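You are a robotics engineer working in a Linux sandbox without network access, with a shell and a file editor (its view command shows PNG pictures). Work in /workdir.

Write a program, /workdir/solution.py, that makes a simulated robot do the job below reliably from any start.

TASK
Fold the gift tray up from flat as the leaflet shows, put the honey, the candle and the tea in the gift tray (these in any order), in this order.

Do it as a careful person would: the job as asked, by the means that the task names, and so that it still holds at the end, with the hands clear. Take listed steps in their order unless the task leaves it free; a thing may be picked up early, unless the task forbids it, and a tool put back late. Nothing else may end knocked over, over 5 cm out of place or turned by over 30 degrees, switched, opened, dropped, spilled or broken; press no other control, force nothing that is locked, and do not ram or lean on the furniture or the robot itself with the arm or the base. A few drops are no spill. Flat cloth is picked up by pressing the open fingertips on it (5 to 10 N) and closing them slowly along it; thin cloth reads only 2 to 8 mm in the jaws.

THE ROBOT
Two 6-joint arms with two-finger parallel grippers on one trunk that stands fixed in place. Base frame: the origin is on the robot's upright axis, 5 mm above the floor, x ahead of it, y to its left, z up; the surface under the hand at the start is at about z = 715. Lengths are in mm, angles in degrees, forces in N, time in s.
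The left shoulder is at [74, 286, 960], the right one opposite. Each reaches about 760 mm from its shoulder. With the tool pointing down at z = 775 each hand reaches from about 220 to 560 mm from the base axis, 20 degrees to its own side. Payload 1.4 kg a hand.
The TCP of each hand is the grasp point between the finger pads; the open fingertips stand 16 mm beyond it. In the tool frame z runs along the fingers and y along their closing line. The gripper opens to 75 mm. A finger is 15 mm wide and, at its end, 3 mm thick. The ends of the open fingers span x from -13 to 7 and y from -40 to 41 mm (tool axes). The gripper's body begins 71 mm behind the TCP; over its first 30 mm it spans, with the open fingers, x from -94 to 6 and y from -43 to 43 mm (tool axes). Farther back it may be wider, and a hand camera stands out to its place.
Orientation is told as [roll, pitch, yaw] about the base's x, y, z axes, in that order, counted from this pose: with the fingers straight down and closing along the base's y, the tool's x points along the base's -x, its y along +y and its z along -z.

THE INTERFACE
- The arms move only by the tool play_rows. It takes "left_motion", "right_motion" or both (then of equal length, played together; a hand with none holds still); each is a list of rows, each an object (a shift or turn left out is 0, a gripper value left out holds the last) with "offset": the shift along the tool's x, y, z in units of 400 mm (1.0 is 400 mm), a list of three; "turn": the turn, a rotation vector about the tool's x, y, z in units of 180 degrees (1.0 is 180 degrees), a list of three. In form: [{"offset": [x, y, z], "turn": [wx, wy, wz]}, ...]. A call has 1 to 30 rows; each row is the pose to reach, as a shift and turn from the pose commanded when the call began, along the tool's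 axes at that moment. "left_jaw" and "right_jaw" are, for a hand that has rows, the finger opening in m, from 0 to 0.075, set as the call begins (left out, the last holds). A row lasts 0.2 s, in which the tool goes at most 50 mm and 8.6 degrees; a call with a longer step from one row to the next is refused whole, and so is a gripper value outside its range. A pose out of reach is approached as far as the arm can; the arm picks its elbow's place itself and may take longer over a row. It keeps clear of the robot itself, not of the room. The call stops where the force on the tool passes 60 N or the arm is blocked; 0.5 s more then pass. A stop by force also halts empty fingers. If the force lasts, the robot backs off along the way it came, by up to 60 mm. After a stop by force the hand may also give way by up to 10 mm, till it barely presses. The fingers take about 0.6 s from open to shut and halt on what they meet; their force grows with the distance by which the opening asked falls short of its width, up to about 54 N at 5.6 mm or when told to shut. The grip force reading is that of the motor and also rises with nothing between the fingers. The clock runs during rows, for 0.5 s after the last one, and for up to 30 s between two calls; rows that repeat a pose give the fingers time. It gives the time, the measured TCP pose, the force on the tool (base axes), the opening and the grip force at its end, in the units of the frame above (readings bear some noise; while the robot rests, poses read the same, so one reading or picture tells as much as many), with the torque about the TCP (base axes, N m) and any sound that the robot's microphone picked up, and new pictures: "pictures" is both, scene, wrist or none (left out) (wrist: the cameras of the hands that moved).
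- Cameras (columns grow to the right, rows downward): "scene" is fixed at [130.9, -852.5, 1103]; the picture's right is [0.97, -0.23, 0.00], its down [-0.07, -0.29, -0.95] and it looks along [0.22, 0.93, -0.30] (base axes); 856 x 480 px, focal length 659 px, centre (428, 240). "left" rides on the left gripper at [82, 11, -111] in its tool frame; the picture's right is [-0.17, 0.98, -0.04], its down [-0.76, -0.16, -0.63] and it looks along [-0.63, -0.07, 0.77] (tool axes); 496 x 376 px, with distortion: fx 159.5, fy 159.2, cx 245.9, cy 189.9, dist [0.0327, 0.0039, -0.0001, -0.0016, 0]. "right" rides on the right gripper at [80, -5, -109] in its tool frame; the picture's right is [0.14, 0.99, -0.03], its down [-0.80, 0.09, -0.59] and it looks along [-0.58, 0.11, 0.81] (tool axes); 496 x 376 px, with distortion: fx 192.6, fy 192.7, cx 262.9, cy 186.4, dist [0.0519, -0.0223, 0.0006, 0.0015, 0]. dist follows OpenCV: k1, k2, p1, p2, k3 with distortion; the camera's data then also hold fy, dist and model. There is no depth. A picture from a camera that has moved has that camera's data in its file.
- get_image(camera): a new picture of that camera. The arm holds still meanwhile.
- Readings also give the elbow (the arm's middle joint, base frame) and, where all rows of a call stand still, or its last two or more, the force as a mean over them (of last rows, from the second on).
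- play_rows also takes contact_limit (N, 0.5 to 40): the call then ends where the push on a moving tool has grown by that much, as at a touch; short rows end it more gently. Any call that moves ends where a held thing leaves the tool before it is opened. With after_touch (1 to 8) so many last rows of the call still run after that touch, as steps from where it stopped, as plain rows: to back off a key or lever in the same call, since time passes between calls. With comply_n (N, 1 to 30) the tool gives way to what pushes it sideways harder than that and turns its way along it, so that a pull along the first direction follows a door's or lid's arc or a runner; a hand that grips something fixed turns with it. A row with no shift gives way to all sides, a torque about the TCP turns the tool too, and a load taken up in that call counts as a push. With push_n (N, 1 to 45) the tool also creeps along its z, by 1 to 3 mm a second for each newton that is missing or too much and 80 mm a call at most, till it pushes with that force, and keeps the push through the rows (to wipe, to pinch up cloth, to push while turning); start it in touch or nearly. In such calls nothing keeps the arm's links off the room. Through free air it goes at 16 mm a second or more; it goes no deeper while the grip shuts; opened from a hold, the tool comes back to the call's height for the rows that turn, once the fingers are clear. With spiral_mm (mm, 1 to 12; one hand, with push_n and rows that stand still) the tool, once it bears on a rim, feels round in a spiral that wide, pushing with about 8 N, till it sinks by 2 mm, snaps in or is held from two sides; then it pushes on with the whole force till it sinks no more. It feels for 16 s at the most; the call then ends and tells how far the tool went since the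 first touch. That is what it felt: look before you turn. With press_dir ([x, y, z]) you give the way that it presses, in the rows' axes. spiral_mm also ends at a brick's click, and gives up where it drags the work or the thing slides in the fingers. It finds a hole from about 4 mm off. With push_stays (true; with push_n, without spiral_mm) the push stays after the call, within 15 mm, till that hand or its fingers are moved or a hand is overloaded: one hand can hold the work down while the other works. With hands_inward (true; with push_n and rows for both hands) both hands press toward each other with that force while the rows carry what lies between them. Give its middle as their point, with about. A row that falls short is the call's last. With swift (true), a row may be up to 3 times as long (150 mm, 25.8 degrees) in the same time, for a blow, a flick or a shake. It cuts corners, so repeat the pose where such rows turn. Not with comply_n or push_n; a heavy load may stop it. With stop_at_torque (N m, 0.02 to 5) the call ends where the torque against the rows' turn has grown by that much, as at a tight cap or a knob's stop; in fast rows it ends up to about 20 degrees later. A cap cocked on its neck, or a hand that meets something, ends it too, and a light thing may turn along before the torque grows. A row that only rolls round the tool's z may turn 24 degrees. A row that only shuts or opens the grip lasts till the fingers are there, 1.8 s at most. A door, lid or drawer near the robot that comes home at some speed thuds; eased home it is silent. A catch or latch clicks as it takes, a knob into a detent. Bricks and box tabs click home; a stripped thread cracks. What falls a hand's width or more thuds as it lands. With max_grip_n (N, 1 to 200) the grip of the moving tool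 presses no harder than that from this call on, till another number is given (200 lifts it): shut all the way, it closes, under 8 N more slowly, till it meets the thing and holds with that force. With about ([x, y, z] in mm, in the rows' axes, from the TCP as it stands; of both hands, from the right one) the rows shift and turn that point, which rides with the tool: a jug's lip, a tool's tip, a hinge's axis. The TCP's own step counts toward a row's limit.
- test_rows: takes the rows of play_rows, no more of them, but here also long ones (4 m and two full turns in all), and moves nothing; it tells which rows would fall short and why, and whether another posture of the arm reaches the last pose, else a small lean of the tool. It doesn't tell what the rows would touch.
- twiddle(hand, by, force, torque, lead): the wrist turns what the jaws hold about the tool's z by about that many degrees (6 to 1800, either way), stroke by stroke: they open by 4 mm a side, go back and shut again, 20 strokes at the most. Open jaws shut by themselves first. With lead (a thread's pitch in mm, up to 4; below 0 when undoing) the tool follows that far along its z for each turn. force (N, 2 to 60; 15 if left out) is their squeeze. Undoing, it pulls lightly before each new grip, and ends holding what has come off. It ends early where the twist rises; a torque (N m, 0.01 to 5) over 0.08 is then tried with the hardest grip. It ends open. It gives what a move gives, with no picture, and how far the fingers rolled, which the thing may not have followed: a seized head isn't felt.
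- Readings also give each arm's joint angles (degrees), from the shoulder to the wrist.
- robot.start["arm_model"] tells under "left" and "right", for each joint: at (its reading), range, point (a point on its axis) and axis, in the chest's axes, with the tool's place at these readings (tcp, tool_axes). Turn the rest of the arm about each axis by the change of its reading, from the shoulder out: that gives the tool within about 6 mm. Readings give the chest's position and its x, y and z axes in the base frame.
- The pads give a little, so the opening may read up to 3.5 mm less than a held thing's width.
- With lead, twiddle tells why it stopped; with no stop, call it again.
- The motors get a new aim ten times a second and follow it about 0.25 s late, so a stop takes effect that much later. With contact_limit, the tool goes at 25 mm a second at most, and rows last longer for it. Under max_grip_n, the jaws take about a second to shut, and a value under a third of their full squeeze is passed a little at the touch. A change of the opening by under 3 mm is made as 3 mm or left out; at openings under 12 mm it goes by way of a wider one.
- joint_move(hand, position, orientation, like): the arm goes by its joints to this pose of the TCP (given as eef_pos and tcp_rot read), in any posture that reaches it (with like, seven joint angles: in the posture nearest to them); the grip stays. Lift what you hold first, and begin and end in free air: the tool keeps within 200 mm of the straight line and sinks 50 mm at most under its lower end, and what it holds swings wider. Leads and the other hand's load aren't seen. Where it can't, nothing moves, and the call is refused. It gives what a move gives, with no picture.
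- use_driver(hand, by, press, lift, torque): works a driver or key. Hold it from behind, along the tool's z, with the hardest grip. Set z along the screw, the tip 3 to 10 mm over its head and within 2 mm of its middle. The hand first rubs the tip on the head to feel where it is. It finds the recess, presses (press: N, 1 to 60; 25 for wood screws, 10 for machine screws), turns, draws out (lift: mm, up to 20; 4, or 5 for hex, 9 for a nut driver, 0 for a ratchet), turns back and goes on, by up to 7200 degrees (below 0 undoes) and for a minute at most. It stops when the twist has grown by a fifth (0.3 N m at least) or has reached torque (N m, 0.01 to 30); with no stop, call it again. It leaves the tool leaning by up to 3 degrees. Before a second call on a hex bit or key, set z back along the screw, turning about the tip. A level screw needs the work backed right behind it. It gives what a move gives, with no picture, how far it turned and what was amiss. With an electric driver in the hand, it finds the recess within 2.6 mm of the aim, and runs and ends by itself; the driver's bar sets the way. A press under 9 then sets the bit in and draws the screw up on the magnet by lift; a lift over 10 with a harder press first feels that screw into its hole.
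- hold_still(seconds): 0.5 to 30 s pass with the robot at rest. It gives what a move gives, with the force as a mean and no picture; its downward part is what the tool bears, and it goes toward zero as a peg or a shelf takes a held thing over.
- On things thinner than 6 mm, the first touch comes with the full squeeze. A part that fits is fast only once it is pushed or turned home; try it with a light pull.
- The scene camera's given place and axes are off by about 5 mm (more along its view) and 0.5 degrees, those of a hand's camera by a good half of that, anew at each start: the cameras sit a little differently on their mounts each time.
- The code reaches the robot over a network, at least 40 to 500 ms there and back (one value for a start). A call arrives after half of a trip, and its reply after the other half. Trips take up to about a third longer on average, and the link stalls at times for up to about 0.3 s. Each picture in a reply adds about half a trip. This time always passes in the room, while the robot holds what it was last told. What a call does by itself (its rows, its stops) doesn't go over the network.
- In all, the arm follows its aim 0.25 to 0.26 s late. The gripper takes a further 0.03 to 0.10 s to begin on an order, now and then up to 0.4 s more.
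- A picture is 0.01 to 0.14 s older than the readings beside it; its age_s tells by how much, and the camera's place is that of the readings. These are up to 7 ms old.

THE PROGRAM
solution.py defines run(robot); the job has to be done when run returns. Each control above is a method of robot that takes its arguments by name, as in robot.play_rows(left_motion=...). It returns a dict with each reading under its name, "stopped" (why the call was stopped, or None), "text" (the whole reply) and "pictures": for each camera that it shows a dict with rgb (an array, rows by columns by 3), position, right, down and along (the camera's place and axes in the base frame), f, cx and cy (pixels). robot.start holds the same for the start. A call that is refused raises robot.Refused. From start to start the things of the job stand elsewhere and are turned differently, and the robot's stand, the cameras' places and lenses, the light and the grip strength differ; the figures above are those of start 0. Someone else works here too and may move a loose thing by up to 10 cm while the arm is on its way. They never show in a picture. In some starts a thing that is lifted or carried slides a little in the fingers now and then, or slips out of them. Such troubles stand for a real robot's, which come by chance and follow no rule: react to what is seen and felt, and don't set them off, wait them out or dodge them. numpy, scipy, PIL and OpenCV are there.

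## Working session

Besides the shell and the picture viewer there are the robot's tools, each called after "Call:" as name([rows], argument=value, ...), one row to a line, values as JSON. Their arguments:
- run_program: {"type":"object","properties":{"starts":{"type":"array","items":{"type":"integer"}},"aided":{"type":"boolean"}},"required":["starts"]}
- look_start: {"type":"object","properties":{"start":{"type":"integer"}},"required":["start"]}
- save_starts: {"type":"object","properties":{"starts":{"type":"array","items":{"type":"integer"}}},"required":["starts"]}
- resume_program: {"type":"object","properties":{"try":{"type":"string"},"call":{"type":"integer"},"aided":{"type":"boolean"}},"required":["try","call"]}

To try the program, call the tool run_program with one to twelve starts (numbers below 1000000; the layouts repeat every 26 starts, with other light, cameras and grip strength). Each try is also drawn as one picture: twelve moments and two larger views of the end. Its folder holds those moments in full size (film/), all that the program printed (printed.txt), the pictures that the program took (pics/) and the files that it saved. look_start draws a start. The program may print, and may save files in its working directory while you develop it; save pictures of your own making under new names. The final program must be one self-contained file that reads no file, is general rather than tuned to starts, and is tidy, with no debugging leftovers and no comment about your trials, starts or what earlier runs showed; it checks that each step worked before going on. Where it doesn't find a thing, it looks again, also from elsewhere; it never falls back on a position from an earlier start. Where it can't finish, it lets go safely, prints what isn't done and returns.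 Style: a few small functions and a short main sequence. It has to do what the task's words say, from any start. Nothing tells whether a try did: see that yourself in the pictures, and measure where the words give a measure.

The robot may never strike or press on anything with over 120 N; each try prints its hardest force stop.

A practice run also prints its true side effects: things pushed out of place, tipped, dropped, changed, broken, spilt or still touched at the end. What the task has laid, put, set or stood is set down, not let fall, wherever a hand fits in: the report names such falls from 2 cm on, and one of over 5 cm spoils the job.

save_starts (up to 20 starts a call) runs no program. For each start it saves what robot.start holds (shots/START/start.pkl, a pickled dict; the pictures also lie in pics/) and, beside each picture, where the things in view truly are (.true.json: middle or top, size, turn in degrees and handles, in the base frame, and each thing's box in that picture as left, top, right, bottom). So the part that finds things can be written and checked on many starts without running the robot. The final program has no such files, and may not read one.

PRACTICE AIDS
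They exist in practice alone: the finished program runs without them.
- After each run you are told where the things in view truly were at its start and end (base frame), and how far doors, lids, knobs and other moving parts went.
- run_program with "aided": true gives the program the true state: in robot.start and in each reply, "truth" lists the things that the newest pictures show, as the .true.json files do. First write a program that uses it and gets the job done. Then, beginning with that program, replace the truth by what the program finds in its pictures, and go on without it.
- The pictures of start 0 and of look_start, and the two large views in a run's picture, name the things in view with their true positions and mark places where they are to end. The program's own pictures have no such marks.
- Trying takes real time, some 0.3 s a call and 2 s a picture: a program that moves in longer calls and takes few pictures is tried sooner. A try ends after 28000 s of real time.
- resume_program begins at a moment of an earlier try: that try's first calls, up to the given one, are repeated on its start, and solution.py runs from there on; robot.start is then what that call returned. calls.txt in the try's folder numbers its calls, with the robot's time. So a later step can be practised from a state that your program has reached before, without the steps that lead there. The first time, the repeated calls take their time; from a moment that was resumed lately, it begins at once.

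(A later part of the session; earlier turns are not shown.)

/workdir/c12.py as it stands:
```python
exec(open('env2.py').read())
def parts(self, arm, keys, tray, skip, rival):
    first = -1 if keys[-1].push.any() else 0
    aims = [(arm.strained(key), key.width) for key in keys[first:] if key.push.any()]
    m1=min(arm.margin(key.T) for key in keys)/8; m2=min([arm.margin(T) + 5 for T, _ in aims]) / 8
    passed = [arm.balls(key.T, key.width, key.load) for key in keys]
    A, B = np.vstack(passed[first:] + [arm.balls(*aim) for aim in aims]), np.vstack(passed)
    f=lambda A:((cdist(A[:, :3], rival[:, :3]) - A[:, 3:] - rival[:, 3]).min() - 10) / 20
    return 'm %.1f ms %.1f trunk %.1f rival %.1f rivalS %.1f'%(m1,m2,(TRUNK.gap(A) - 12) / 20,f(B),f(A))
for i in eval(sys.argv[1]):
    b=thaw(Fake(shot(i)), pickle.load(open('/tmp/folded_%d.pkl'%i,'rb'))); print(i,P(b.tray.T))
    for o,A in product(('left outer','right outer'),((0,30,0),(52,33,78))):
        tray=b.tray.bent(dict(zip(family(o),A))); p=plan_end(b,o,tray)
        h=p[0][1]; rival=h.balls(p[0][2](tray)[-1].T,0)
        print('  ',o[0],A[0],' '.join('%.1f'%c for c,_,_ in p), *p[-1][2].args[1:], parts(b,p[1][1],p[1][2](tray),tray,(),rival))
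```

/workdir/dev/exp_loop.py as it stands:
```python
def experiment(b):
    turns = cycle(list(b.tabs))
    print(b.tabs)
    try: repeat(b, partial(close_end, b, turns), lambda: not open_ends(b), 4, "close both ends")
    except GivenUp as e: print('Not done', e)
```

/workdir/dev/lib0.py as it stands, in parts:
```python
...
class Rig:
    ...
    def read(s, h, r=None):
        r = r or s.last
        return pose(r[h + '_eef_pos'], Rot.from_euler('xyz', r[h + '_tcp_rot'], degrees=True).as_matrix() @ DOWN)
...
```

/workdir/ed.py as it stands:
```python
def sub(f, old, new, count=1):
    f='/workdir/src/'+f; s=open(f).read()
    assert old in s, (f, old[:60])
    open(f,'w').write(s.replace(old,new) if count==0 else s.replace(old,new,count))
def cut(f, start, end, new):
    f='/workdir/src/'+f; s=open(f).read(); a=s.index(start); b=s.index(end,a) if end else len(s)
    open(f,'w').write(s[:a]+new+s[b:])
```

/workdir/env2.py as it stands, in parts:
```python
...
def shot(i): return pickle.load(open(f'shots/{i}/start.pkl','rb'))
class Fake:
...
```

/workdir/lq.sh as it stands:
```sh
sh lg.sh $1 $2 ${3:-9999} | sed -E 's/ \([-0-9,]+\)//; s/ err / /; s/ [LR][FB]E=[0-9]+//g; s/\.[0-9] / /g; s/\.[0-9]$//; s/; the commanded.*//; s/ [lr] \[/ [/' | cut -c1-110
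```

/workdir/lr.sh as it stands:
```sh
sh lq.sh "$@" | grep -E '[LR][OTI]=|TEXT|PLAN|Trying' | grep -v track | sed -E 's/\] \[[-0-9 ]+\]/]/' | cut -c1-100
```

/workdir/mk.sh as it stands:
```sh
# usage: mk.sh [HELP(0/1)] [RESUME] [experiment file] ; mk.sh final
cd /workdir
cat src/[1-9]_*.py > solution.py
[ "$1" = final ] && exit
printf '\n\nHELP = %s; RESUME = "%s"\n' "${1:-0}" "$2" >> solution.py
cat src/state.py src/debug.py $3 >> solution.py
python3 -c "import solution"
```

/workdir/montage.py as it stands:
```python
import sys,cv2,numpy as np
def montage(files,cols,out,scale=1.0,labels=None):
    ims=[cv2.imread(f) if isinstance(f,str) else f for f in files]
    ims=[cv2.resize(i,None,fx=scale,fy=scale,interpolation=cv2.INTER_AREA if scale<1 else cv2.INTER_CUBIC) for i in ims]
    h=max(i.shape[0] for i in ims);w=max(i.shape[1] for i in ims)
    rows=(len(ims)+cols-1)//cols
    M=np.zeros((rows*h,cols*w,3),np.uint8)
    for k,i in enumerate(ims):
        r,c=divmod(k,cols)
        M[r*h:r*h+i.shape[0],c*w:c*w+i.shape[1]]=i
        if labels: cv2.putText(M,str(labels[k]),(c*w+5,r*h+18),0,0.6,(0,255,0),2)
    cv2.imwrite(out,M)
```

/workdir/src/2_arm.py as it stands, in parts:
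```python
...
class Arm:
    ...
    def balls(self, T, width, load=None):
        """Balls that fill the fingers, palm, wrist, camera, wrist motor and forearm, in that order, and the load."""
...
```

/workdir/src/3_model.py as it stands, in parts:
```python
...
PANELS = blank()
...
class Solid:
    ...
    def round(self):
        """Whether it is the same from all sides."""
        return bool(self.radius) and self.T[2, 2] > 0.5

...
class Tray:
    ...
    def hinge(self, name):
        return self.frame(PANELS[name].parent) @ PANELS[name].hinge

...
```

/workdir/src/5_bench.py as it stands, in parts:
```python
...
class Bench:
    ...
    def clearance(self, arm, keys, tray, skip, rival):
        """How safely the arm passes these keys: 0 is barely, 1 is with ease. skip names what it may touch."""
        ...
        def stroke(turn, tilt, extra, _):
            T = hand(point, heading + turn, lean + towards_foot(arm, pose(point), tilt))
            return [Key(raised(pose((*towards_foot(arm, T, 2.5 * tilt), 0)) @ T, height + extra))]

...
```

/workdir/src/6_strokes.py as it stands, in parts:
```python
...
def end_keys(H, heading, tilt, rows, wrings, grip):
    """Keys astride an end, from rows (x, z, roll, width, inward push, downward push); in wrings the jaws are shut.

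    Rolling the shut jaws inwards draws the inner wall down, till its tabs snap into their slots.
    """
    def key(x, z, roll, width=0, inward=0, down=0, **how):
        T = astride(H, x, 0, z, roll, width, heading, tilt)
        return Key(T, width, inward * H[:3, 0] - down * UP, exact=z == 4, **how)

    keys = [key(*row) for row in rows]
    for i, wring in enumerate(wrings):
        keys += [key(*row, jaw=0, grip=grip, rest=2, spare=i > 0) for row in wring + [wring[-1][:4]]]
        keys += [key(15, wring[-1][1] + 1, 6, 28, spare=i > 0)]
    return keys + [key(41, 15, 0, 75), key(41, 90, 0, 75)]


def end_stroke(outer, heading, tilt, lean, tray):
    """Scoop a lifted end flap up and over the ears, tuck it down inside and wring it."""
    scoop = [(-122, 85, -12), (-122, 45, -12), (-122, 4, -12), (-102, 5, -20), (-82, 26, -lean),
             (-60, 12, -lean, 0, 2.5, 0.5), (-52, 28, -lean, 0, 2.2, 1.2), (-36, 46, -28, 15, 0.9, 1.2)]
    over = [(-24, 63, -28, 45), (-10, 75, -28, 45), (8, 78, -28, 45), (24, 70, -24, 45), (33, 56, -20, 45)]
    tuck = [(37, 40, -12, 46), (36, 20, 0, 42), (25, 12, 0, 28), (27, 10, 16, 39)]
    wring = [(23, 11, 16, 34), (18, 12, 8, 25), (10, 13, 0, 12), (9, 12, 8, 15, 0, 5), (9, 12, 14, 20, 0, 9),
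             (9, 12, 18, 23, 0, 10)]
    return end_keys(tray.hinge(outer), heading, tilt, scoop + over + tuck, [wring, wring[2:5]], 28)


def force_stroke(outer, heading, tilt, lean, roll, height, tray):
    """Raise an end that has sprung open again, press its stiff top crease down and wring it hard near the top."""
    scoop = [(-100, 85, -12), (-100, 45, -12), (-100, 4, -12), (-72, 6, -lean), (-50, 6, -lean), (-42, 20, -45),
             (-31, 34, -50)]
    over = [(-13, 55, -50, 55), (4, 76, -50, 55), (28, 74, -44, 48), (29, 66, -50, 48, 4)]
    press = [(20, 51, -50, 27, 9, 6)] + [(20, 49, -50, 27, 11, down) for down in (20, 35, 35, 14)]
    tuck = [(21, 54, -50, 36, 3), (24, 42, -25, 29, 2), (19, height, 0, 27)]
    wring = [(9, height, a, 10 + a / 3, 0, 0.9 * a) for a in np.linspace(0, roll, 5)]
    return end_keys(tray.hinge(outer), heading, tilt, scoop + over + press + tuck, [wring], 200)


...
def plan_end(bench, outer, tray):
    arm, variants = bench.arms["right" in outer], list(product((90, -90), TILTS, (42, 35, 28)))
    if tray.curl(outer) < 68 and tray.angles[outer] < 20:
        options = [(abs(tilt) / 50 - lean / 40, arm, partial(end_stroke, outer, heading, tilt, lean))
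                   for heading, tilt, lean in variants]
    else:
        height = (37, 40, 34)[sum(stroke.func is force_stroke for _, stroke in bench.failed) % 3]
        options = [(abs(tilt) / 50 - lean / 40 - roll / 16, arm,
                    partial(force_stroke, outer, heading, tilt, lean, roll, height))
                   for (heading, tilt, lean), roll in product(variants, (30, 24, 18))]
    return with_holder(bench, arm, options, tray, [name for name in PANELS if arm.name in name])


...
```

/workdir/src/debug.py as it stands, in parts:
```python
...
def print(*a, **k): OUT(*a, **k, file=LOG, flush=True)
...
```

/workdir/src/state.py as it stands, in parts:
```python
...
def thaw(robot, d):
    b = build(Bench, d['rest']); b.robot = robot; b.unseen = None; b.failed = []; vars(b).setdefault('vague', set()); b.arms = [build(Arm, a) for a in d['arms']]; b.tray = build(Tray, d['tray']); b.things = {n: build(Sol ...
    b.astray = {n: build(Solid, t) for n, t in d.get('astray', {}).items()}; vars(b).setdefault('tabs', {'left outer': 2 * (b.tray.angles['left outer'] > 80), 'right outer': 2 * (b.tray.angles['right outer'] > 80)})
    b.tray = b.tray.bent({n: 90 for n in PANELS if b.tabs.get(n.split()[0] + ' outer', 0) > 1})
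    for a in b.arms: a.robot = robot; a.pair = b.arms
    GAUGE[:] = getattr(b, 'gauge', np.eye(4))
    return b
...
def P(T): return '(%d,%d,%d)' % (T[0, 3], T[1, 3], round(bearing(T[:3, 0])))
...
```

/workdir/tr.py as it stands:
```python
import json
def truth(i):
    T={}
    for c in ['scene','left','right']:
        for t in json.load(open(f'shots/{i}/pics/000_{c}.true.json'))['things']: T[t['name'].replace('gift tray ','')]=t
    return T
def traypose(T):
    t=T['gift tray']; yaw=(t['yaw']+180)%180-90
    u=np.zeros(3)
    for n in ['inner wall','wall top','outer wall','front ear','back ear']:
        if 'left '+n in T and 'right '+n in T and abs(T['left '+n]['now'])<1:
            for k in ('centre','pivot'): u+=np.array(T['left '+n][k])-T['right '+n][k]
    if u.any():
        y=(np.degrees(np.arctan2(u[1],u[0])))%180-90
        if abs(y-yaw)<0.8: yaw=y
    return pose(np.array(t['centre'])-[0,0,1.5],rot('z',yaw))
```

```bash
cd /workdir && cat env2.py | head -30; cat > c13.py <<'E'
exec(open('c12.py').read().split('for i in eval')[0])
for i,f,o in ((37,'102_start37/s638','left outer'),(41,'102_start41/s601','right outer')):
    b=thaw(Fake(shot(i%26)), pickle.load(open('runs/%s.pkl'%f,'rb'))); tray=b.tray; print(i,P(tray.T))
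    p=plan_end(b,o,tray); h=p[0][1]; T=p[0][2](tray)[-1].T; rival=h.balls(T,0); print(p[0][0],p[1][0],p[1][2].args, (inv(tray.T)@T).round(2)[:3,[0,2,3]].T.tolist())
    for tilt,roll in product((-10,0,10),(18,30)):
        keys=force_stroke(o,p[1][2].args[1],tilt,35,roll,37,tray)
        print(tilt,roll,parts(b,p[1][1],keys,tray,(),rival),'%.1f'%b.clearance(p[1][1],keys,tray,[n for n in PANELS if o[:4] in n],rival))
E
python3 c13.py
```

```text
import glob, json, pickle, sys, time, os
for f in sorted(glob.glob('/workdir/src/[1-8]_*.py')): exec(compile(open(f).read().replace('return min(scores + [(panel.gap(B) + 3) / 8 for panel in tray.solids(skip)])','self.why = scores + [min([9] + [(panel.gap(B) + 3) / 8 for panel in tray.solids(skip)])]; return min(self.why)'), f, 'exec'))
np.set_printoptions(precision=1, suppress=True, linewidth=220)
from montage import montage
def rot(a,d): return np.eye(3)['xyz'.index(a)]*d
exec(open('tr.py').read())
def shot(i): return pickle.load(open(f'shots/{i}/start.pkl','rb'))
class Fake:
    def __init__(s, start): s.start = start
def overlay(view, picture, shapes):
    im = cv2.undistort(np.ascontiguousarray(picture['rgb'][..., ::-1]), view.K, np.float64(picture.get('dist', [0]*5)))
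    for S, c in shapes:
        m = S if isinstance(S, np.ndarray) else view.draw(S)
        cv2.drawContours(im, cv2.findContours(np.uint8(m > .5), cv2.RETR_LIST, 1)[0], -1, c, 1)
    return im
def colours(v): return np.uint8(np.clip(np.dstack([v.bright, v.green + v.yellow + .3*v.bright, v.red + v.yellow + .3*v.bright]), 0, 1) * 255 * (1 - .6 * v.hidden[..., None]) + 30 * v.hidden[..., None])
exec(open('/workdir/src/state.py').read())
class Replay:
    def __init__(s, picture): s.picture = picture; s.Refused = Setback
    def get_image(s, camera): return {'pictures': {camera: s.picture}}
def rundir(run): return sorted(glob.glob('/workdir/runs/%s*' % run.replace('.','_start')))[0]
def records(run):
    d = rundir(run); R = pickle.load(open(d + '/record.pkl', 'rb'))
    for r in R: r['dir'] = d
    return {r['n']: r for r in R}
def revive(r):
    p = dict(r['picture'], rgb=cv2.imread(r['dir'] + '/v%04d.png' % r['n'])[..., ::-1].copy())
    b = thaw(Replay(p), r['state']); return b, b.arms[r['camera'] == 'right'], p
def drawn(b, v, p, extra=()):
    return overlay(v, p, [(v.hidden, (255, 0, 0)), (b.tray.shapes(v.T[:3, 3]), (0, 255, 0))] + [([(t.corners(), 1)], (0, 255, 255)) for t in b.things.values()] + list(extra))Traceback (most recent call last):
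  File "/workdir/c13.py", line 3, in <module>
    b=thaw(Fake(shot(i%26)), pickle.load(open('runs/%s.pkl'%f,'rb'))); tray=b.tray; print(i,P(tray.T))
  File "<string>", line 12, in thaw
TypeError: tuple indices must be integers or slices, not str
```

```bash
cd /workdir && sed -i "s/'rb')));/'rb'))[0]);/" c13.py && python3 c13.py
```

```text
37 (374,-65,10)
1 0.6612680493501524 ('left outer', 90, 10, 42, 18, 37) [[0.09, -0.91, -0.39], [0.39, 0.39, -0.83], [20.0, -55.0, 5.85]]
-10 18 m 3.8 ms 4.9 trunk -1.9 rival -0.6 rivalS -0.6 -1.9
-10 30 m 1.2 ms 3.6 trunk -1.9 rival -1.7 rivalS -1.7 -1.9
0 18 m 2.6 ms 4.0 trunk -0.6 rival 0.9 rivalS 0.9 -0.6
0 30 m -0.4 ms 1.7 trunk -0.6 rival 0.0 rivalS -0.2 -5.4
10 18 m 1.1 ms 2.8 trunk 1.4 rival 1.5 rivalS 1.3 0.7
10 30 m -2.0 ms -0.6 trunk 1.4 rival 0.9 rivalS 0.5 -7.0
41 (358,91,0)
0.722984416739456 0.9416271299267116 ('right outer', -90, 0, 28, 18, 37) [[0.04, 0.91, -0.4], [0.2, -0.4, -0.89], [0.0, 55.0, 4.83]]
-10 18 m -1.0 ms 1.2 trunk 3.5 rival 1.4 rivalS 0.8 -6.0
-10 30 m -2.8 ms -0.6 trunk 3.5 rival 0.9 rivalS 0.5 -7.8
0 18 m 1.3 ms 3.2 trunk 1.4 rival 0.7 rivalS 0.7 0.7
0 30 m -2.2 ms -0.5 trunk 1.4 rival -0.1 rivalS -0.4 -7.2
10 18 m 3.0 ms 4.5 trunk -0.4 rival -0.7 rivalS -0.7 -0.7
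10 30 m 0.4 ms 3.4 trunk -0.4 rival -1.6 rivalS -1.6 -1.6
```

```bash
cd /workdir && cat > /tmp/e.py <<'E'
from ed import *
sub('6_strokes.py','''(37, 40, 34)[sum(stroke.func is force_stroke for _, stroke in bench.failed) % 3]''','''(39, 43, 36, 46)[sum(stroke.func is force_stroke for _, stroke in bench.failed) % 4]''')
sub('6_strokes.py','product(variants, (30, 24, 18))','product(variants, (24, 18))')
E
PYTHONPATH=. python3 /tmp/e.py; sh mk.sh 0 102_start37/s638 dev/exp_loop.py
```

```text
(no output)
```

Call:
resume_program(try="102_start37", call=638, aided=true)

```text
start 37: the program ran to its end; ended at 1421 s after 203 calls; force stops 0; side effects: gift is still touched; picture: runs/118_start37/film.png
truly, at the start (base frame, mm): gift tray middle [396.0, -99.0, 726.0], turned 83.0 degrees; honey middle [519.0, 111.0, 752.0], turned -177.0 degrees; gift tray inside top [392.0, -99.0, 727.0], turned 83.0 degrees; candle middle [243.0, -296.0, 762.0], turned -177.0 degrees; tea middle [332.0, -399.0, 760.0], turned 147.0 degrees; gift tray right back ear middle [320.0, 40.0, 726.0], turned to 0.0 degrees (shut 90.0, open 0.0); gift tray left back ear middle [289.0, -217.0, 726.0], turned to 0.0 degrees (shut 90.0, open 0.0); gift tray left inner wall middle [373.0, -287.0, 726.0], turned to 0.0 degrees (shut 90.0, open 0.0); gift tray left wall top middle [377.0, -258.0, 726.0], turned to 0.0 degrees (shut 90.0, open 0.0); gift tray left outer wall middle [380.0, -228.0, 726.0], turned to 0.0 degrees (shut 90.0, open 0.0); gift tray back wall middle [303.0, -88.0, 726.0], turned to 0.0 degrees (shut 90.0, open 0.0); gift tray right outer wall middle [411.0, 30.0, 726.0], turned to 0.0 degrees (shut 90.0, open 0.0); gift tray right wall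 top middle [415.0, 60.0, 726.0], turned to 0.0 degrees (shut 90.0, open 0.0); gift tray right inner wall middle [418.0, 89.0, 726.0], turned to 0.0 degrees (shut 90.0, open 0.0); gift tray left front ear middle [472.0, -239.0, 726.0], turned to 0.0 degrees (shut 90.0, open 0.0); gift tray right front ear middle [502.0, 19.0, 726.0], turned to 0.0 degrees (shut 90.0, open 0.0)
truly, at the end (base frame, mm): gift tray middle [385.0, -73.0, 726.0], turned 99.0 degrees; honey middle [519.0, 111.0, 752.0], turned -177.0 degrees; gift tray inside top [381.0, -73.0, 727.0], turned 99.0 degrees; candle middle [243.0, -296.0, 762.0], turned -177.0 degrees; tea middle [332.0, -399.0, 760.0], turned 147.0 degrees; gift tray left inner wall middle [401.0, -168.0, 753.0], turned to 95.5 degrees (shut 90.0, open 0.0); gift tray left outer wall middle [402.0, -175.0, 752.0], turned to 89.5 degrees (shut 90.0, open 0.0); gift tray left wall top middle [401.0, -172.0, 779.0], turned to 83.6 degrees (shut 90.0, open 0.0); gift tray back wall middle [320.0, -83.0, 752.0], turned to 90.4 degrees (shut 90.0, open 0.0); gift tray right wall top middle [369.0, 26.0, 780.0], turned to 75.7 degrees (shut 90.0, open 0.0); gift tray front wall middle [451.0, -62.0, 752.0], turned to 89.5 degrees (shut 90.0, open 0.0); gift tray right inner wall middle [370.0, 23.0, 754.0], turned to 103.3 degrees (shut 90.0, open 0.0); gift tray right outer wall middle [369.0, 29.0, 752.0], turned to 89.7 degrees (shut 90.0, open 0.0); gift tray right back ear middle [333.0, 20.0, 751.0], turned to 89.6 degrees (shut 90.0, open 0.0); leaflet middle [685.0, -176.0, 844.0], turned -99.0 degrees
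truly, parts that move: gift tray right back ear turns from 90 (shut) to 0 (open) degrees: 0 at the start, 0 to 90.9 on the way, 89.6 at the end; gift tray left back ear turns from 90 (shut) to 0 (open) degrees: 0 at the start, 0 to 89.6 on the way, 89.6 at the end; gift tray left inner wall turns from 90 (shut) to 0 (open) degrees: 0 at the start, 0 to 95.6 on the way, 95.5 at the end; gift tray left wall top turns from 90 (shut) to 0 (open) degrees: 0 at the start, 0 to 83.6 on the way, 83.6 at the end; gift tray left outer wall turns from 90 (shut) to 0 (open) degrees: 0 at the start, 0 to 89.5 on the way, 89.5 at the end; gift tray back wall turns from 90 (shut) to 0 (open) degrees: 0 at the start, 0 to 90.5 on the way, 90.4 at the end; gift tray right outer wall turns from 90 (shut) to 0 (open) degrees: 0 at the start, 0 to 90.6 on the way, 89.7 at the end; gift tray right wall top turns from 90 (shut) to 0 (open) degrees: 0 at the start, 0 to 86.1 on the way, 75.7 at the end
END calls 841 time 1420.6 cpu 15
```

```bash
cd /workdir; sh lr.sh 118.37 638 | grep -E 'LT=|LI=|PLAN|TEXT|Try'
```

```text
#638 t1141 PLAN 1 r hold_stroke [] + 0 l force_stroke ['left outer', 90, 10, 42, 18, 39]
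 .639 [0 204 85] F [3 -2 -1] w 0 g 40 FW=89 BW=88 LO=51 LT=16 LI=76 RO=89 RT=83 RI=95
 .653 [3 94 58] F [-2 3 0] w 47 g 0 LO=83 LT=19
 .655 [3 97 42] F [1 11 10] w 25 g 4 LT=28 LI=101
 .656 [3 95 41] F [1 10 25] w 26 g 9 LT=35
 .657 [-1 96 35] F [4 10 40] w 26 g 53 LO=87 LT=68 LI=86
 .658 [-1 96 35] F [3 10 40] w 26 g 51 LT=72 LI=78
 .659 [5 97 38] F [2 13 14] w 25 g 51 LT=73
 .660 [6 97 37] F [1 1 -3] w 36 g 2 LO=85 LT=42 LI=83
#661 TEXT stopped in row 6 (left hand): the held thing left the tool
 .662 [4 92 37] F [5 1 -1] w 29 g 1 LO=90 LT=43 LI=91
 .663 [1 98 38] F [-3 4 0] w 17 g 1 LO=89 LT=48 LI=110
 .664 [3 102 40] F [3 -3 0] w 8 g 59 LO=90 LT=52 LI=125
 .665 [4 101 41] F [-2 7 6] w 8 g 59 LT=56 LI=122
 .666 [7 100 41] F [-3 9 8] w 9 g 58 LT=59 LI=120
 .667 [12 99 40] F [1 7 12] w 11 g 59 LT=61 LI=117
 .668 [17 98 41] F [2 7 17] w 12 g 59 LT=63 LI=116
 .669 [13 100 51] F [5 1 2] w 11 g 58 z4 tilt3 LT=59 LI=120
 .670 [-3 101 47] F [3 -4 0] w 28 g 0 LO=85 LT=42 LI=97
 .671 [-2 103 14] F [3 -4 -1] w 74 g 0 LO=52 LT=37 LI=76
#684 t1203 PLAN 0 r hold_stroke [] + 0 l force_stroke ['left outer', 90, 10, 42, 18, 39]
 .712 [1 95 39] F [0 9 7] w 27 g 11 LT=49 LI=86
 .713 [1 94 40] F [2 10 22] w 26 g 10 LO=89 LT=50 LI=88
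 .714 [-4 95 34] F [2 4 35] w 26 g 52 LO=88 LT=78 LI=81
 .715 [-3 95 34] F [4 6 38] w 26 g 52 LO=87 LT=80 LI=75
 .716 [2 96 37] F [0 9 15] w 25 g 51 LO=88 LT=83 LI=73
 .717 [4 97 36] F [0 1 -3] w 36 g 2 LO=82 LT=50 LI=76
#718 TEXT stopped in row 3 (left hand): the held thing left the tool
 .719 [1 92 36] F [-2 4 0] w 29 g 0 LO=89 LT=49 LI=86
 .720 [0 96 39] F [-3 3 0] w 25 g 1 LO=86 LT=53 LI=91
 .721 [2 100 40] F [4 -4 -1] w 8 g 19 LO=90 LT=59 LI=119
 .722 [1 99 40] F [-3 6 5] w 8 g 59 LT=60
 .723 [5 98 42] F [-1 7 9] w 9 g 59 LT=63 LI=116
 .724 [10 97 41] F [-1 7 14] w 10 g 59 FW=90 LT=70 LI=109
 .725 [15 96 42] F [3 4 19] w 12 g 59 LT=77 LI=103
 .726 [9 98 52] F [3 2 1] w 11 g 58 z3 tilt3 LT=72 LI=108
 .727 [-4 100 49] F [3 -4 1] w 28 g 0 LO=83 LT=47 LI=87
 .728 [0 101 21] F [2 -2 -1] w 74 g 0 LO=52 LT=40 LI=76
#741 t1283 PLAN 0 r hold_stroke [] + 0 l force_stroke ['left outer', 90, 10, 42, 18, 43]
 .766 [-1 95 42] F [2 9 10] w 27 g 0 LO=90 LT=41
 .767 [0 95 36] F [1 7 24] w 26 g 52 LO=88 LT=83 LI=82
 .769 [-5 95 33] F [3 5 36] w 26 g 51 LI=81
 .770 [2 95 37] F [1 8 12] w 25 g 47 LT=84
 .771 [4 97 35] F [1 1 -3] w 36 g 1 LO=80 LT=48 LI=78
#772 TEXT stopped in row 4 (left hand): the held thing left the tool
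 .773 [1 92 38] F [-2 5 0] w 29 g 1 z1 tilt2 LO=85 LI=90
 .774 [0 94 44] F [-3 4 0] w 25 g 1 z1 tilt2 LT=52
 .775 [1 100 43] F [2 -4 -1] w 8 g 17 LO=90 LT=59 LI=119
 .776 [-1 100 39] F [-2 4 2] w 9 g 19 LT=61 LI=117
 .777 [3 98 45] F [-3 8 7] w 9 g 59 z0 tilt2 LT=63 LI=116
 .778 [7 98 40] F [0 7 11] w 10 g 58 LT=72 LI=107
#779 TEXT heard: click, click
 .779 [13 97 41] F [2 5 16] w 12 g 59 LT=80 LI=100
 .780 [7 98 55] F [5 1 1] w 11 g 58 z5 tilt4 LT=72 LI=107
 .781 [-4 101 51] F [3 -5 1] w 28 g 0 LO=82 LT=46 LI=85
 .782 [0 101 28] F [1 -1 1] w 74 g 0 LO=52 LT=38 LI=76
#795 t1356 PLAN 0 r hold_stroke [] + 0 l force_stroke ['left outer', 90, 10, 42, 18, 36]
 .819 [1 117 56] F [0 0 -3] w 55 g 0 LO=51 LT=40
 .823 [1 94 35] F [2 10 25] w 27 g 10 LO=88 LT=85 LI=79
 .824 [-4 95 33] F [3 7 34] w 28 g 12 LT=86 LI=78
 .826 [2 95 36] F [-2 9 11] w 28 g 12 LT=85
 .827 [6 96 30] F [-1 -2 -6] w 35 g 5 LO=84 LT=49 LI=89
#828 TEXT stopped in row 4 (left hand): the held thing left the tool
 .829 [1 92 35] F [-3 4 -1] w 29 g 1 LO=89 LI=86
 .830 [0 95 36] F [-2 2 1] w 25 g 1 LO=86 LT=54 LI=91
 .831 [3 100 38] F [3 -3 0] w 8 g 59 LO=90 LT=64 LI=115
 .832 [3 99 40] F [-1 5 5] w 8 g 59 LT=65 LI=113
 .833 [6 98 40] F [0 6 8] w 9 g 59 LT=71 LI=108
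#834 TEXT heard: click, click
 .834 [9 97 37] F [-2 6 13] w 11 g 59 LT=80 LI=99
 .835 [13 96 38] F [1 8 18] w 12 g 58 LT=83 LI=97
 .836 [9 98 48] F [3 2 0] w 11 g 58 z3 tilt3 LT=78 LI=102
 .837 [0 102 40] F [3 -4 -1] w 28 g 0 LO=89 LT=75 LI=103
```

```bash
cd /workdir && cat > /tmp/e.py <<'E'
from ed import *
sub('6_strokes.py','''spare=i > 0) for row in wring + [wring[-1][:4]]]''','''spare=i > 0) for row in wring]''')
sub('6_strokes.py','''             (9, 12, 18, 23, 0, 10)]
    return end_keys(tray.hinge(outer), heading, tilt, scoop + over + tuck, [wring, wring[2:5]], 28)''','''             (9, 12, 18, 23, 0, 10), (9, 12, 18, 23)]
    return end_keys(tray.hinge(outer), heading, tilt, scoop + over + tuck, [wring, wring[2:]], 28)''')
sub('6_strokes.py','''    press = [(20, 51, -50, 27, 9, 6)] + [(20, 49, -50, 27, 11, down) for down in (20, 35, 35, 14)]''','''    press = [(20, 50, -50, width, 11, down) for width, down in ((27, 6), (27, 20), (27, 35), (21, 35), (27, 14))]''')
sub('6_strokes.py','''0, 0.9 * a) for a in np.linspace(0, roll, 5)]''','''0, 0.9 * a) for a in np.linspace(0, roll, 5)] + [(9, height, roll, 16, 0, 9)]''')
E
PYTHONPATH=. python3 /tmp/e.py; sh mk.sh 0 102_start37/s638 dev/exp_loop.py
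```

```text
(no output)
```

Call:
resume_program(try="102_start37", call=638, aided=true)

```text
start 37: the program ran to its end; ended at 1466 s after 220 calls; force stops 0; side effects: gift right side is still touched; gift right inner is still touched; picture: runs/119_start37/film.png
truly, at the start (base frame, mm): gift tray middle [396.0, -99.0, 726.0], turned 83.0 degrees; honey middle [519.0, 111.0, 752.0], turned -177.0 degrees; gift tray inside top [392.0, -99.0, 727.0], turned 83.0 degrees; candle middle [243.0, -296.0, 762.0], turned -177.0 degrees; tea middle [332.0, -399.0, 760.0], turned 147.0 degrees; gift tray right back ear middle [320.0, 40.0, 726.0], turned to 0.0 degrees (shut 90.0, open 0.0); gift tray left back ear middle [289.0, -217.0, 726.0], turned to 0.0 degrees (shut 90.0, open 0.0); gift tray left inner wall middle [373.0, -287.0, 726.0], turned to 0.0 degrees (shut 90.0, open 0.0); gift tray left wall top middle [377.0, -258.0, 726.0], turned to 0.0 degrees (shut 90.0, open 0.0); gift tray left outer wall middle [380.0, -228.0, 726.0], turned to 0.0 degrees (shut 90.0, open 0.0); gift tray back wall middle [303.0, -88.0, 726.0], turned to 0.0 degrees (shut 90.0, open 0.0); gift tray right outer wall middle [411.0, 30.0, 726.0], turned to 0.0 degrees (shut 90.0, open 0.0); gift tray right wall top middle [415.0, 60.0, 726.0], turned to 0.0 degrees (shut 90.0, open 0.0); gift tray right inner wall middle [418.0, 89.0, 726.0], turned to 0.0 degrees (shut 90.0, open 0.0); gift tray left front ear middle [472.0, -239.0, 726.0], turned to 0.0 degrees (shut 90.0, open 0.0); gift tray right front ear middle [502.0, 19.0, 726.0], turned to 0.0 degrees (shut 90.0, open 0.0)
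truly, at the end (base frame, mm): gift tray middle [387.0, 6.0, 726.0], turned 90.0 degrees; honey middle [519.0, 111.0, 752.0], turned -177.0 degrees; gift tray inside top [383.0, 6.0, 727.0], turned 90.0 degrees; candle middle [243.0, -296.0, 762.0], turned -177.0 degrees; tea middle [332.0, -399.0, 760.0], turned 147.0 degrees; gift tray right wall top middle [387.0, 106.0, 780.0], turned to 73.1 degrees (shut 90.0, open 0.0); gift tray right inner wall middle [387.0, 103.0, 754.0], turned to 107.1 degrees (shut 90.0, open 0.0); gift tray right outer wall middle [387.0, 109.0, 752.0], turned to 90.5 degrees (shut 90.0, open 0.0); gift tray left inner wall middle [387.0, -90.0, 753.0], turned to 95.4 degrees (shut 90.0, open 0.0); gift tray right back ear middle [350.0, 106.0, 750.0], turned to 90.0 degrees (shut 90.0, open 0.0); gift tray left outer wall middle [387.0, -97.0, 752.0], turned to 89.5 degrees (shut 90.0, open 0.0); gift tray right front ear middle [423.0, 106.0, 751.0], turned to 90.0 degrees (shut 90.0, open 0.0); gift tray left front ear middle [424.0, -94.0, 751.0], turned to 89.6 degrees (shut 90.0, open 0.0); gift tray left wall top middle [387.0, -94.0, 779.0], turned to 83.8 degrees (shut 90.0, open 0.0); gift tray front wall middle [453.0, 6.0, 752.0], turned to 90.3 degrees (shut 90.0, open 0.0); gift tray back wall middle [321.0, 6.0, 752.0], turned to 91.1 degrees (shut 90.0, open 0.0)
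truly, parts that move: gift tray right back ear turns from 90 (shut) to 0 (open) degrees: 0 at the start, 0 to 90.2 on the way, 90 at the end; gift tray left back ear turns from 90 (shut) to 0 (open) degrees: 0 at the start, 0 to 89.6 on the way, 89.6 at the end; gift tray left inner wall turns from 90 (shut) to 0 (open) degrees: 0 at the start, 0 to 95.5 on the way, 95.4 at the end; gift tray left wall top turns from 90 (shut) to 0 (open) degrees: 0 at the start, 0 to 83.8 on the way, 83.8 at the end; gift tray left outer wall turns from 90 (shut) to 0 (open) degrees: 0 at the start, 0 to 89.5 on the way, 89.5 at the end; gift tray back wall turns from 90 (shut) to 0 (open) degrees: 0 at the start, 0 to 91.1 on the way, 91.1 at the end; gift tray right outer wall turns from 90 (shut) to 0 (open) degrees: 0 at the start, 0 to 90.7 on the way, 90.5 at the end; gift tray right wall top turns from 90 (shut) to 0 (open) degrees: 0 at the start, 0 to 85 on the way, 73.1 at the end
Trying again to close both ends: the left arm fell short of a pose
Not done close both ends
END calls 858 time 1466.1 cpu 24
```

```bash
cd /workdir; sh lr.sh 119.37 638 | grep -E 'LT=|PLAN|TEXT|Try'; sh mk.sh 0 102_start41/s601 dev/exp_loop.py
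```

```text
#638 t1141 PLAN 1 r hold_stroke [] + 0 l force_stroke ['left outer', 90, 10, 42, 18, 39]
 .639 [-1 204 85] F [3 -2 -1] w 0 g 40 FW=89 BW=88 LO=51 LT=16 LI=76 RO=89 RT=83 RI=95
 .653 [2 94 58] F [-2 3 1] w 47 g 0 LO=83 LT=19
 .655 [3 98 42] F [2 14 12] w 25 g 3 LT=27 LI=100
 .656 [3 96 41] F [2 9 23] w 26 g 10 LT=38 LI=101
 .657 [-2 96 35] F [3 8 37] w 26 g 55 LO=88 LT=68 LI=92
 .658 [0 96 36] F [3 7 32] w 24 g 46 LT=78 LI=88
 .659 [7 94 26] F [-1 4 10] w 34 g 48 LT=79
 .660 [10 96 23] F [1 -7 -9] w 37 g 15 LO=86 LT=24 LI=117
#661 TEXT stopped in row 5 (left hand): the held thing left the tool
 .662 [6 94 32] F [1 2 -4] w 28 g 4 LO=87 LT=26 LI=119
#663 TEXT stopped in row 3 (left hand): the held thing left the tool
 .664 [-2 95 40] F [-2 3 1] w 25 g 1 z1 tilt2 LT=36 LI=110
 .665 [-1 101 39] F [2 -2 -2] w 9 g 47 LO=90 LT=44 LI=128
 .666 [-1 102 37] F [-2 3 3] w 9 g 43 LT=52 LI=125
 .667 [3 101 39] F [-1 5 7] w 9 g 47 LT=58 LI=121
 .668 [7 99 39] F [1 6 11] w 11 g 56 LT=60 LI=119
 .669 [14 99 38] F [1 8 16] w 13 g 59 LT=62 LI=116
 .671 [-3 105 43] F [2 -6 0] w 28 g 0 z5 tilt3 LO=87 LT=48 LI=103
 .672 [-5 109 17] F [1 -3 0] w 74 g 1 LO=53 LT=35 LI=77
#685 t1204 PLAN 1 r hold_stroke [] + 0 l force_stroke ['left outer', 90, 10, 42, 18, 39]
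 .715 [0 95 37] F [1 8 22] w 27 g 10 LO=89 LT=71 LI=92
 .716 [-4 95 32] F [4 5 35] w 28 g 15 LO=88 LT=81 LI=85
 .718 [4 93 26] F [-3 2 10] w 34 g 48 LT=80 LI=87
 .719 [6 97 32] F [1 -1 -6] w 38 g 19 LO=81 LT=11 LI=116
 .720 [2 94 35] F [-3 4 -1] w 29 g 8 LO=84 LT=12 LI=119
#721 TEXT stopped in row 3 (left hand): the held thing left the tool
 .722 [0 96 37] F [-2 3 -1] w 25 g 1 LO=86 LT=37 LI=107
 .723 [3 100 39] F [4 -2 0] w 8 g 58 LO=90 LT=46 LI=128
 .724 [4 100 38] F [1 3 4] w 8 g 58 LT=52 LI=125
 .725 [8 99 40] F [0 5 8] w 9 g 58 LT=57 LI=121
 .726 [11 99 39] F [-1 8 12] w 10 g 59 LT=59 LI=120
 .727 [16 98 40] F [1 8 17] w 12 g 59 LT=60 LI=118
 .729 [-2 99 43] F [2 -4 0] w 28 g 0 LO=85 LT=38 LI=102
 .730 [-4 102 13] F [3 -3 -1] w 74 g 0 LO=51 LT=26 LI=77
#743 t1285 PLAN 1 r hold_stroke [] + 0 l force_stroke ['left outer', 90, 10, 42, 18, 43]
 .772 [1 97 41] F [0 11 8] w 27 g 2 LT=31 LI=93
 .773 [2 96 37] F [2 8 21] w 28 g 8 LO=88 LT=62 LI=95
 .774 [-2 95 33] F [3 6 34] w 28 g 16 LT=80 LI=84
 .775 [0 96 34] F [1 6 32] w 25 g 54 LT=85 LI=80
 .776 [5 94 25] F [-3 1 10] w 35 g 48 LT=84 LI=81
 .777 [5 97 33] F [1 -1 -7] w 38 g 32 LO=80 LT=9 LI=117
 .778 [3 95 37] F [-3 6 2] w 30 g 12 LO=83 LT=6 LI=122
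#779 TEXT stopped in row 4 (left hand): the held thing left the tool
 .780 [1 97 39] F [-3 5 -1] w 25 g 2 LO=86 LT=35 LI=108
 .781 [3 101 41] F [4 -3 -1] w 9 g 55 LO=90 LT=44 LI=128
 .782 [4 100 42] F [-2 5 3] w 8 g 54 LT=50 LI=126
 .783 [7 101 41] F [-2 7 8] w 9 g 58 LT=57 LI=122
 .784 [11 99 41] F [-2 9 12] w 10 g 59 LT=59 LI=120
 .785 [17 99 42] F [1 7 16] w 11 g 58 LT=60 LI=118
 .787 [-2 101 47] F [3 -4 -1] w 28 g 0 LO=84 LT=36 LI=101
 .788 [-5 104 20] F [2 -2 0] w 74 g 0 LO=53 LT=25 LI=77
#801 t1367 PLAN 1 l grip_stroke ['front wall', 0, -90, 0]
#816 t1404 PLAN 0 r hold_stroke [] + 1 l force_stroke ['left outer', 90, 0, 42, 24, 36]
 .841 [-3 136 31] F [0 1 -2] w 55 g 0 LO=79 LT=24
 .842 [-1 117 51] F [2 0 -2] w 55 g 0 LO=51 LT=25
 .845 [0 96 40] F [0 13 11] w 27 g 11 LT=32 LI=99
 .847 [-2 95 31] F [3 8 36] w 29 g 28 LO=88 LT=77 LI=91
 .848 [-1 96 33] F [4 6 31] w 26 g 55 LT=78 LI=90
#851 TEXT stopped in row 5 (left hand): the held thing left the tool
 .852 [-4 94 32] F [0 2 -4] w 28 g 2 LT=56 LI=89
 .853 [-4 96 38] F [-3 2 1] w 25 g 1 LO=86 LT=52 LI=95
 .854 [-2 103 38] F [0 -1 1] w 8 g 55 LO=90 LT=59 LI=120
 .855 [-1 101 40] F [-4 7 7] w 8 g 57 LT=61 LI=117
 .856 [-1 100 36] F [-4 9 10] w 10 g 59 BW=90 LT=67 LI=112
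 .857 [-1 100 35] F [-4 9 15] w 13 g 59 FW=91 LT=70 LI=109
#858 TEXT left hand out of reach, approached as far as the arm can: row 2 (row 2: the arm would meet
 .858 [-4 101 31] F [-3 10 18] w 14 g 59 LT=73 LI=107
Trying again to close both ends: the left arm fell short of a pose
```

Call:
resume_program(try="102_start41", call=601, aided=true)

```text
start 41: the program ran to its end; ended at 1246 s after 46 calls; force stops 0; side effects: none; picture: runs/120_start41/film.png
truly, at the start (base frame, mm): gift tray middle [394.0, 14.0, 712.0], turned 54.0 degrees; honey middle [486.0, 307.0, 742.0], turned 12.0 degrees; gift tray inside top [391.0, 17.0, 714.0], turned 54.0 degrees; candle middle [384.0, -331.0, 744.0], turned 59.0 degrees; tea middle [428.0, -244.0, 746.0], turned 23.0 degrees; gift tray back wall middle [319.0, 69.0, 712.0], turned to 0.0 degrees (shut 90.0, open 0.0); gift tray right back ear middle [396.0, 173.0, 712.0], turned to 0.0 degrees (shut 90.0, open 0.0); gift tray right outer wall middle [471.0, 119.0, 712.0], turned to 0.0 degrees (shut 90.0, open 0.0); gift tray left back ear middle [243.0, -36.0, 712.0], turned to 0.0 degrees (shut 90.0, open 0.0); gift tray right wall top middle [488.0, 143.0, 712.0], turned to 0.0 degrees (shut 90.0, open 0.0); gift tray left outer wall middle [317.0, -91.0, 712.0], turned to 0.0 degrees (shut 90.0, open 0.0); gift tray left inner wall middle [282.0, -138.0, 712.0], turned to 0.0 degrees (shut 90.0, open 0.0); gift tray right inner wall middle [506.0, 167.0, 712.0], turned to 0.0 degrees (shut 90.0, open 0.0); gift tray left wall top middle [299.0, -115.0, 712.0], turned to 0.0 degrees (shut 90.0, open 0.0); gift tray front wall middle [469.0, -41.0, 712.0], turned to 0.0 degrees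 (shut 90.0, open 0.0); gift tray left front ear middle [391.0, -144.0, 712.0], turned to 0.0 degrees (shut 90.0, open 0.0)
truly, at the end (base frame, mm): gift tray middle [355.0, 74.0, 712.0], turned 88.0 degrees; honey middle [486.0, 307.0, 742.0], turned 12.0 degrees; gift tray inside top [351.0, 74.0, 714.0], turned 88.0 degrees; candle middle [384.0, -331.0, 744.0], turned 59.0 degrees; tea middle [428.0, -244.0, 746.0], turned 23.0 degrees; gift tray right wall top middle [359.0, 174.0, 766.0], turned to 82.2 degrees (shut 90.0, open 0.0); gift tray left wall top middle [351.0, -26.0, 766.0], turned to 79.1 degrees (shut 90.0, open 0.0); gift tray right inner wall middle [359.0, 170.0, 740.0], turned to 96.9 degrees (shut 90.0, open 0.0); gift tray right outer wall middle [359.0, 177.0, 739.0], turned to 89.5 degrees (shut 90.0, open 0.0); gift tray left inner wall middle [352.0, -23.0, 741.0], turned to 100.0 degrees (shut 90.0, open 0.0); gift tray left outer wall middle [351.0, -30.0, 739.0], turned to 89.6 degrees (shut 90.0, open 0.0); gift tray left front ear middle [389.0, -28.0, 738.0], turned to 89.6 degrees (shut 90.0, open 0.0); gift tray back wall middle [289.0, 76.0, 739.0], turned to 90.4 degrees (shut 90.0, open 0.0); gift tray front wall middle [422.0, 71.0, 739.0], turned to 89.3 degrees (shut 90.0, open 0.0); leaflet middle [703.0, -13.0, 831.0], turned -106.0 degrees
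truly, parts that move: gift tray back wall turns from 90 (shut) to 0 (open) degrees: 0 at the start, 0 to 90.4 on the way, 90.4 at the end; gift tray right back ear turns from 90 (shut) to 0 (open) degrees: 0 at the start, 0 to 0 on the way, 0 at the end; gift tray right outer wall turns from 90 (shut) to 0 (open) degrees: 0 at the start, 0 to 89.5 on the way, 89.5 at the end; gift tray left back ear turns from 90 (shut) to 0 (open) degrees: 0 at the start, 0 to 90 on the way, 89.6 at the end; gift tray right wall top turns from 90 (shut) to 0 (open) degrees: 0 at the start, 0 to 82.2 on the way, 82.2 at the end; gift tray left outer wall turns from 90 (shut) to 0 (open) degrees: 0 at the start, 0 to 90.5 on the way, 89.6 at the end; gift tray left inner wall turns from 90 (shut) to 0 (open) degrees: 0 at the start, 0 to 117.9 on the way, 100 at the end; gift tray right inner wall turns from 90 (shut) to 0 (open) degrees: 0 at the start, 0 to 96.9 on the way, 96.9 at the end
END calls 647 time 1246.0 cpu 2
```

```bash
cd /workdir; sh lr.sh 120.41 601 | grep -E 'RT=|PLAN|TEXT|Try'
```

```text
#601 t1178 PLAN 0 l hold_stroke [] + 0 r force_stroke ['right outer', -90, 0, 28, 18, 39]
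 .602 [-1 -203 85] F [4 2 -1] w 0 g 38 FW=90 BW=89 LO=89 LT=82 LI=96 RO=52 RT=33 RI=78
 .618 [-2 -96 40] F [-1 -12 9] w 27 g 2 RT=38 RI=86
 .619 [0 -94 38] F [0 -10 21] w 28 g 12 RT=65 RI=91
 .620 [-3 -96 34] F [-1 -10 35] w 29 g 22 RO=88 RT=82 RI=83
 .621 [0 -94 37] F [-2 -9 32] w 26 g 55 RT=83
 .622 [3 -92 20] F [-2 1 6] w 36 g 52 RT=82
#624 TEXT stopped in row 5 (right hand): the held thing left the tool
 .625 [-3 -92 29] F [-3 -4 -2] w 27 g 1 RO=88 RT=48 RI=93
 .626 [-2 -96 36] F [-3 -2 1] w 27 g 0 RO=84 RT=50 RI=89
 .627 [0 -101 36] F [5 4 -2] w 8 g 42 RO=90 RT=61 RI=117
 .628 [0 -100 37] F [-3 -6 5] w 8 g 43 RT=64 RI=115
 .629 [2 -99 38] F [-4 -7 10] w 9 g 49 RT=69 RI=110
 .630 [2 -98 39] F [-4 -8 14] w 11 g 58 RT=76 RI=103
#631 TEXT heard: click, click
 .631 [2 -99 40] F [-5 -9 18] w 12 g 58 RT=80 RI=99
 .633 [1 -101 42] F [3 3 -1] w 28 g 0 RO=89 RT=79 RI=100
```

```bash
cd /workdir && sed -i 's/(21, 35), (27, 14))\]/(21, 35), (21, 12))]/' src/6_strokes.py && sh mk.sh 0 102_start37/s638 dev/exp_loop.py
```

```text
(no output)
```

Call:
resume_program(try="102_start37", call=638, aided=true)

```text
start 37: the program ran to its end; ended at 1278 s after 88 calls; force stops 0; side effects: none; picture: runs/121_start37/film.png
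truly, at the start (base frame, mm): gift tray middle [396.0, -99.0, 726.0], turned 83.0 degrees; honey middle [519.0, 111.0, 752.0], turned -177.0 degrees; gift tray inside top [392.0, -99.0, 727.0], turned 83.0 degrees; candle middle [243.0, -296.0, 762.0], turned -177.0 degrees; tea middle [332.0, -399.0, 760.0], turned 147.0 degrees; gift tray right back ear middle [320.0, 40.0, 726.0], turned to 0.0 degrees (shut 90.0, open 0.0); gift tray left back ear middle [289.0, -217.0, 726.0], turned to 0.0 degrees (shut 90.0, open 0.0); gift tray left inner wall middle [373.0, -287.0, 726.0], turned to 0.0 degrees (shut 90.0, open 0.0); gift tray left wall top middle [377.0, -258.0, 726.0], turned to 0.0 degrees (shut 90.0, open 0.0); gift tray left outer wall middle [380.0, -228.0, 726.0], turned to 0.0 degrees (shut 90.0, open 0.0); gift tray back wall middle [303.0, -88.0, 726.0], turned to 0.0 degrees (shut 90.0, open 0.0); gift tray right outer wall middle [411.0, 30.0, 726.0], turned to 0.0 degrees (shut 90.0, open 0.0); gift tray right wall top middle [415.0, 60.0, 726.0], turned to 0.0 degrees (shut 90.0, open 0.0); gift tray right inner wall middle [418.0, 89.0, 726.0], turned to 0.0 degrees (shut 90.0, open 0.0); gift tray left front ear middle [472.0, -239.0, 726.0], turned to 0.0 degrees (shut 90.0, open 0.0); gift tray right front ear middle [502.0, 19.0, 726.0], turned to 0.0 degrees (shut 90.0, open 0.0)
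truly, at the end (base frame, mm): gift tray middle [389.0, -76.0, 726.0], turned 97.0 degrees; honey middle [519.0, 111.0, 752.0], turned -177.0 degrees; gift tray inside top [385.0, -77.0, 727.0], turned 97.0 degrees; candle middle [243.0, -296.0, 762.0], turned -177.0 degrees; tea middle [332.0, -399.0, 760.0], turned 147.0 degrees; gift tray right wall top middle [376.0, 23.0, 779.0], turned to 90.7 degrees (shut 90.0, open 0.0); gift tray right inner wall middle [377.0, 19.0, 752.0], turned to 88.6 degrees (shut 90.0, open 0.0); gift tray right outer wall middle [376.0, 27.0, 752.0], turned to 89.5 degrees (shut 90.0, open 0.0); gift tray front wall middle [455.0, -68.0, 752.0], turned to 89.2 degrees (shut 90.0, open 0.0); gift tray back wall middle [323.0, -85.0, 752.0], turned to 90.0 degrees (shut 90.0, open 0.0); gift tray left wall top middle [402.0, -176.0, 779.0], turned to 83.6 degrees (shut 90.0, open 0.0); gift tray left inner wall middle [401.0, -172.0, 753.0], turned to 95.5 degrees (shut 90.0, open 0.0); gift tray left outer wall middle [402.0, -179.0, 752.0], turned to 89.5 degrees (shut 90.0, open 0.0); gift tray left back ear middle [365.0, -180.0, 751.0], turned to 89.6 degrees (shut 90.0, open 0.0); leaflet middle [685.0, -176.0, 844.0], turned -99.0 degrees
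truly, parts that move: gift tray right back ear turns from 90 (shut) to 0 (open) degrees: 0 at the start, 0 to 90.7 on the way, 89.6 at the end; gift tray left back ear turns from 90 (shut) to 0 (open) degrees: 0 at the start, 0 to 89.6 on the way, 89.6 at the end; gift tray left inner wall turns from 90 (shut) to 0 (open) degrees: 0 at the start, 0 to 95.5 on the way, 95.5 at the end; gift tray left wall top turns from 90 (shut) to 0 (open) degrees: 0 at the start, 0 to 83.6 on the way, 83.6 at the end; gift tray left outer wall turns from 90 (shut) to 0 (open) degrees: 0 at the start, 0 to 89.5 on the way, 89.5 at the end; gift tray back wall turns from 90 (shut) to 0 (open) degrees: 0 at the start, 0 to 90 on the way, 90 at the end; gift tray right outer wall turns from 90 (shut) to 0 (open) degrees: 0 at the start, 0 to 90.7 on the way, 89.5 at the end; gift tray right wall top turns from 90 (shut) to 0 (open) degrees: 0 at the start, 0 to 91.9 on the way, 90.7 at the end
END calls 726 time 1278.2 cpu 10
```

```bash
cd /workdir; sh lr.sh 121.37 638 | grep -E 'LT=|PLAN|TEXT|Try'
```

```text
#638 t1141 PLAN 1 r hold_stroke [] + 0 l force_stroke ['left outer', 90, 10, 42, 18, 39]
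 .639 [0 204 85] F [3 -2 -1] w 0 g 40 FW=89 BW=88 LO=51 LT=16 LI=76 RO=89 RT=83 RI=95
 .652 [2 94 57] F [-2 4 1] w 47 g 0 LO=84 LT=21
 .654 [3 98 40] F [1 14 11] w 26 g 9 LT=29 LI=101
 .655 [2 96 41] F [2 10 25] w 26 g 9 LT=30 LI=102
 .656 [-2 97 36] F [4 11 39] w 26 g 52 LO=86 LT=63 LI=86
 .657 [1 97 37] F [1 9 33] w 25 g 46 LT=66 LI=81
 .658 [4 98 39] F [-1 13 13] w 24 g 44 LT=68
 .659 [5 97 39] F [1 0 -2] w 36 g 1 LO=87 LT=36 LI=82
 .660 [2 94 36] F [-3 4 0] w 27 g 1 LO=90 LT=42 LI=94
 .661 [1 97 39] F [-3 4 0] w 27 g 0 LO=86 LT=43 LI=100
 .662 [3 101 40] F [3 -2 0] w 8 g 59 LO=90 LT=50 LI=126
 .663 [3 102 39] F [-5 6 4] w 8 g 59 LT=55 LI=123
 .664 [7 101 40] F [-2 7 8] w 9 g 58 LT=58 LI=121
 .665 [12 100 40] F [0 8 13] w 10 g 59 LT=59 LI=119
 .666 [18 99 42] F [2 7 18] w 12 g 59 LT=61 LI=118
 .667 [17 101 43] F [4 6 6] w 12 g 59 LT=60
 .668 [-2 100 44] F [2 -4 0] w 28 g 0 LO=85 LT=41 LI=99
 .669 [-3 102 15] F [2 -2 -2] w 74 g 0 LO=52 LT=33 LI=76
#672 t1188 PLAN 1 r hold_stroke [] + 0 l force_stroke ['left outer', 90, 10, 42, 18, 39]
 .685 [-1 135 31] F [1 1 -1] w 54 g 0 LO=78 LT=32
 .689 [2 96 39] F [1 11 8] w 27 g 3 LT=43 LI=87
 .690 [2 95 37] F [1 11 23] w 27 g 13 LO=89 LT=63 LI=90
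 .691 [-1 94 32] F [3 6 32] w 28 g 22 LO=88 LT=83 LI=82
 .694 [4 97 38] F [1 1 -2] w 35 g 1 LO=82 LT=45 LI=76
 .695 [2 92 34] F [-2 4 1] w 29 g 1 LO=90 LT=51 LI=84
 .696 [1 96 37] F [-4 3 -1] w 25 g 1 LO=86 LT=52 LI=92
 .697 [3 100 39] F [3 -3 -1] w 8 g 59 LO=90 LT=60 LI=118
 .698 [3 100 38] F [-4 7 3] w 8 g 59 LT=61 LI=117
 .699 [6 99 39] F [-1 7 8] w 9 g 59 LT=64 LI=115
 .700 [12 97 40] F [0 8 12] w 11 g 58 LT=71 LI=108
 .701 [17 97 41] F [3 6 18] w 12 g 58 LT=78 LI=102
 .703 [2 103 44] F [3 -3 0] w 27 g 0 BW=89 LO=89 LT=73 LI=105
#707 t1240 PLAN 1 l seat_stroke ['left outer', 0, 0]
#721 TEXT heard: click, click
 .721 [-1 93 53] F [0 -2 29] w 0 g 30 LT=90 LI=89
 .722 [-1 93 53] F [1 -3 28] w 0 g 31 LT=91 LI=88
 .723 [1 100 58] F [1 0 -2] w 0 g 30 LT=90
```

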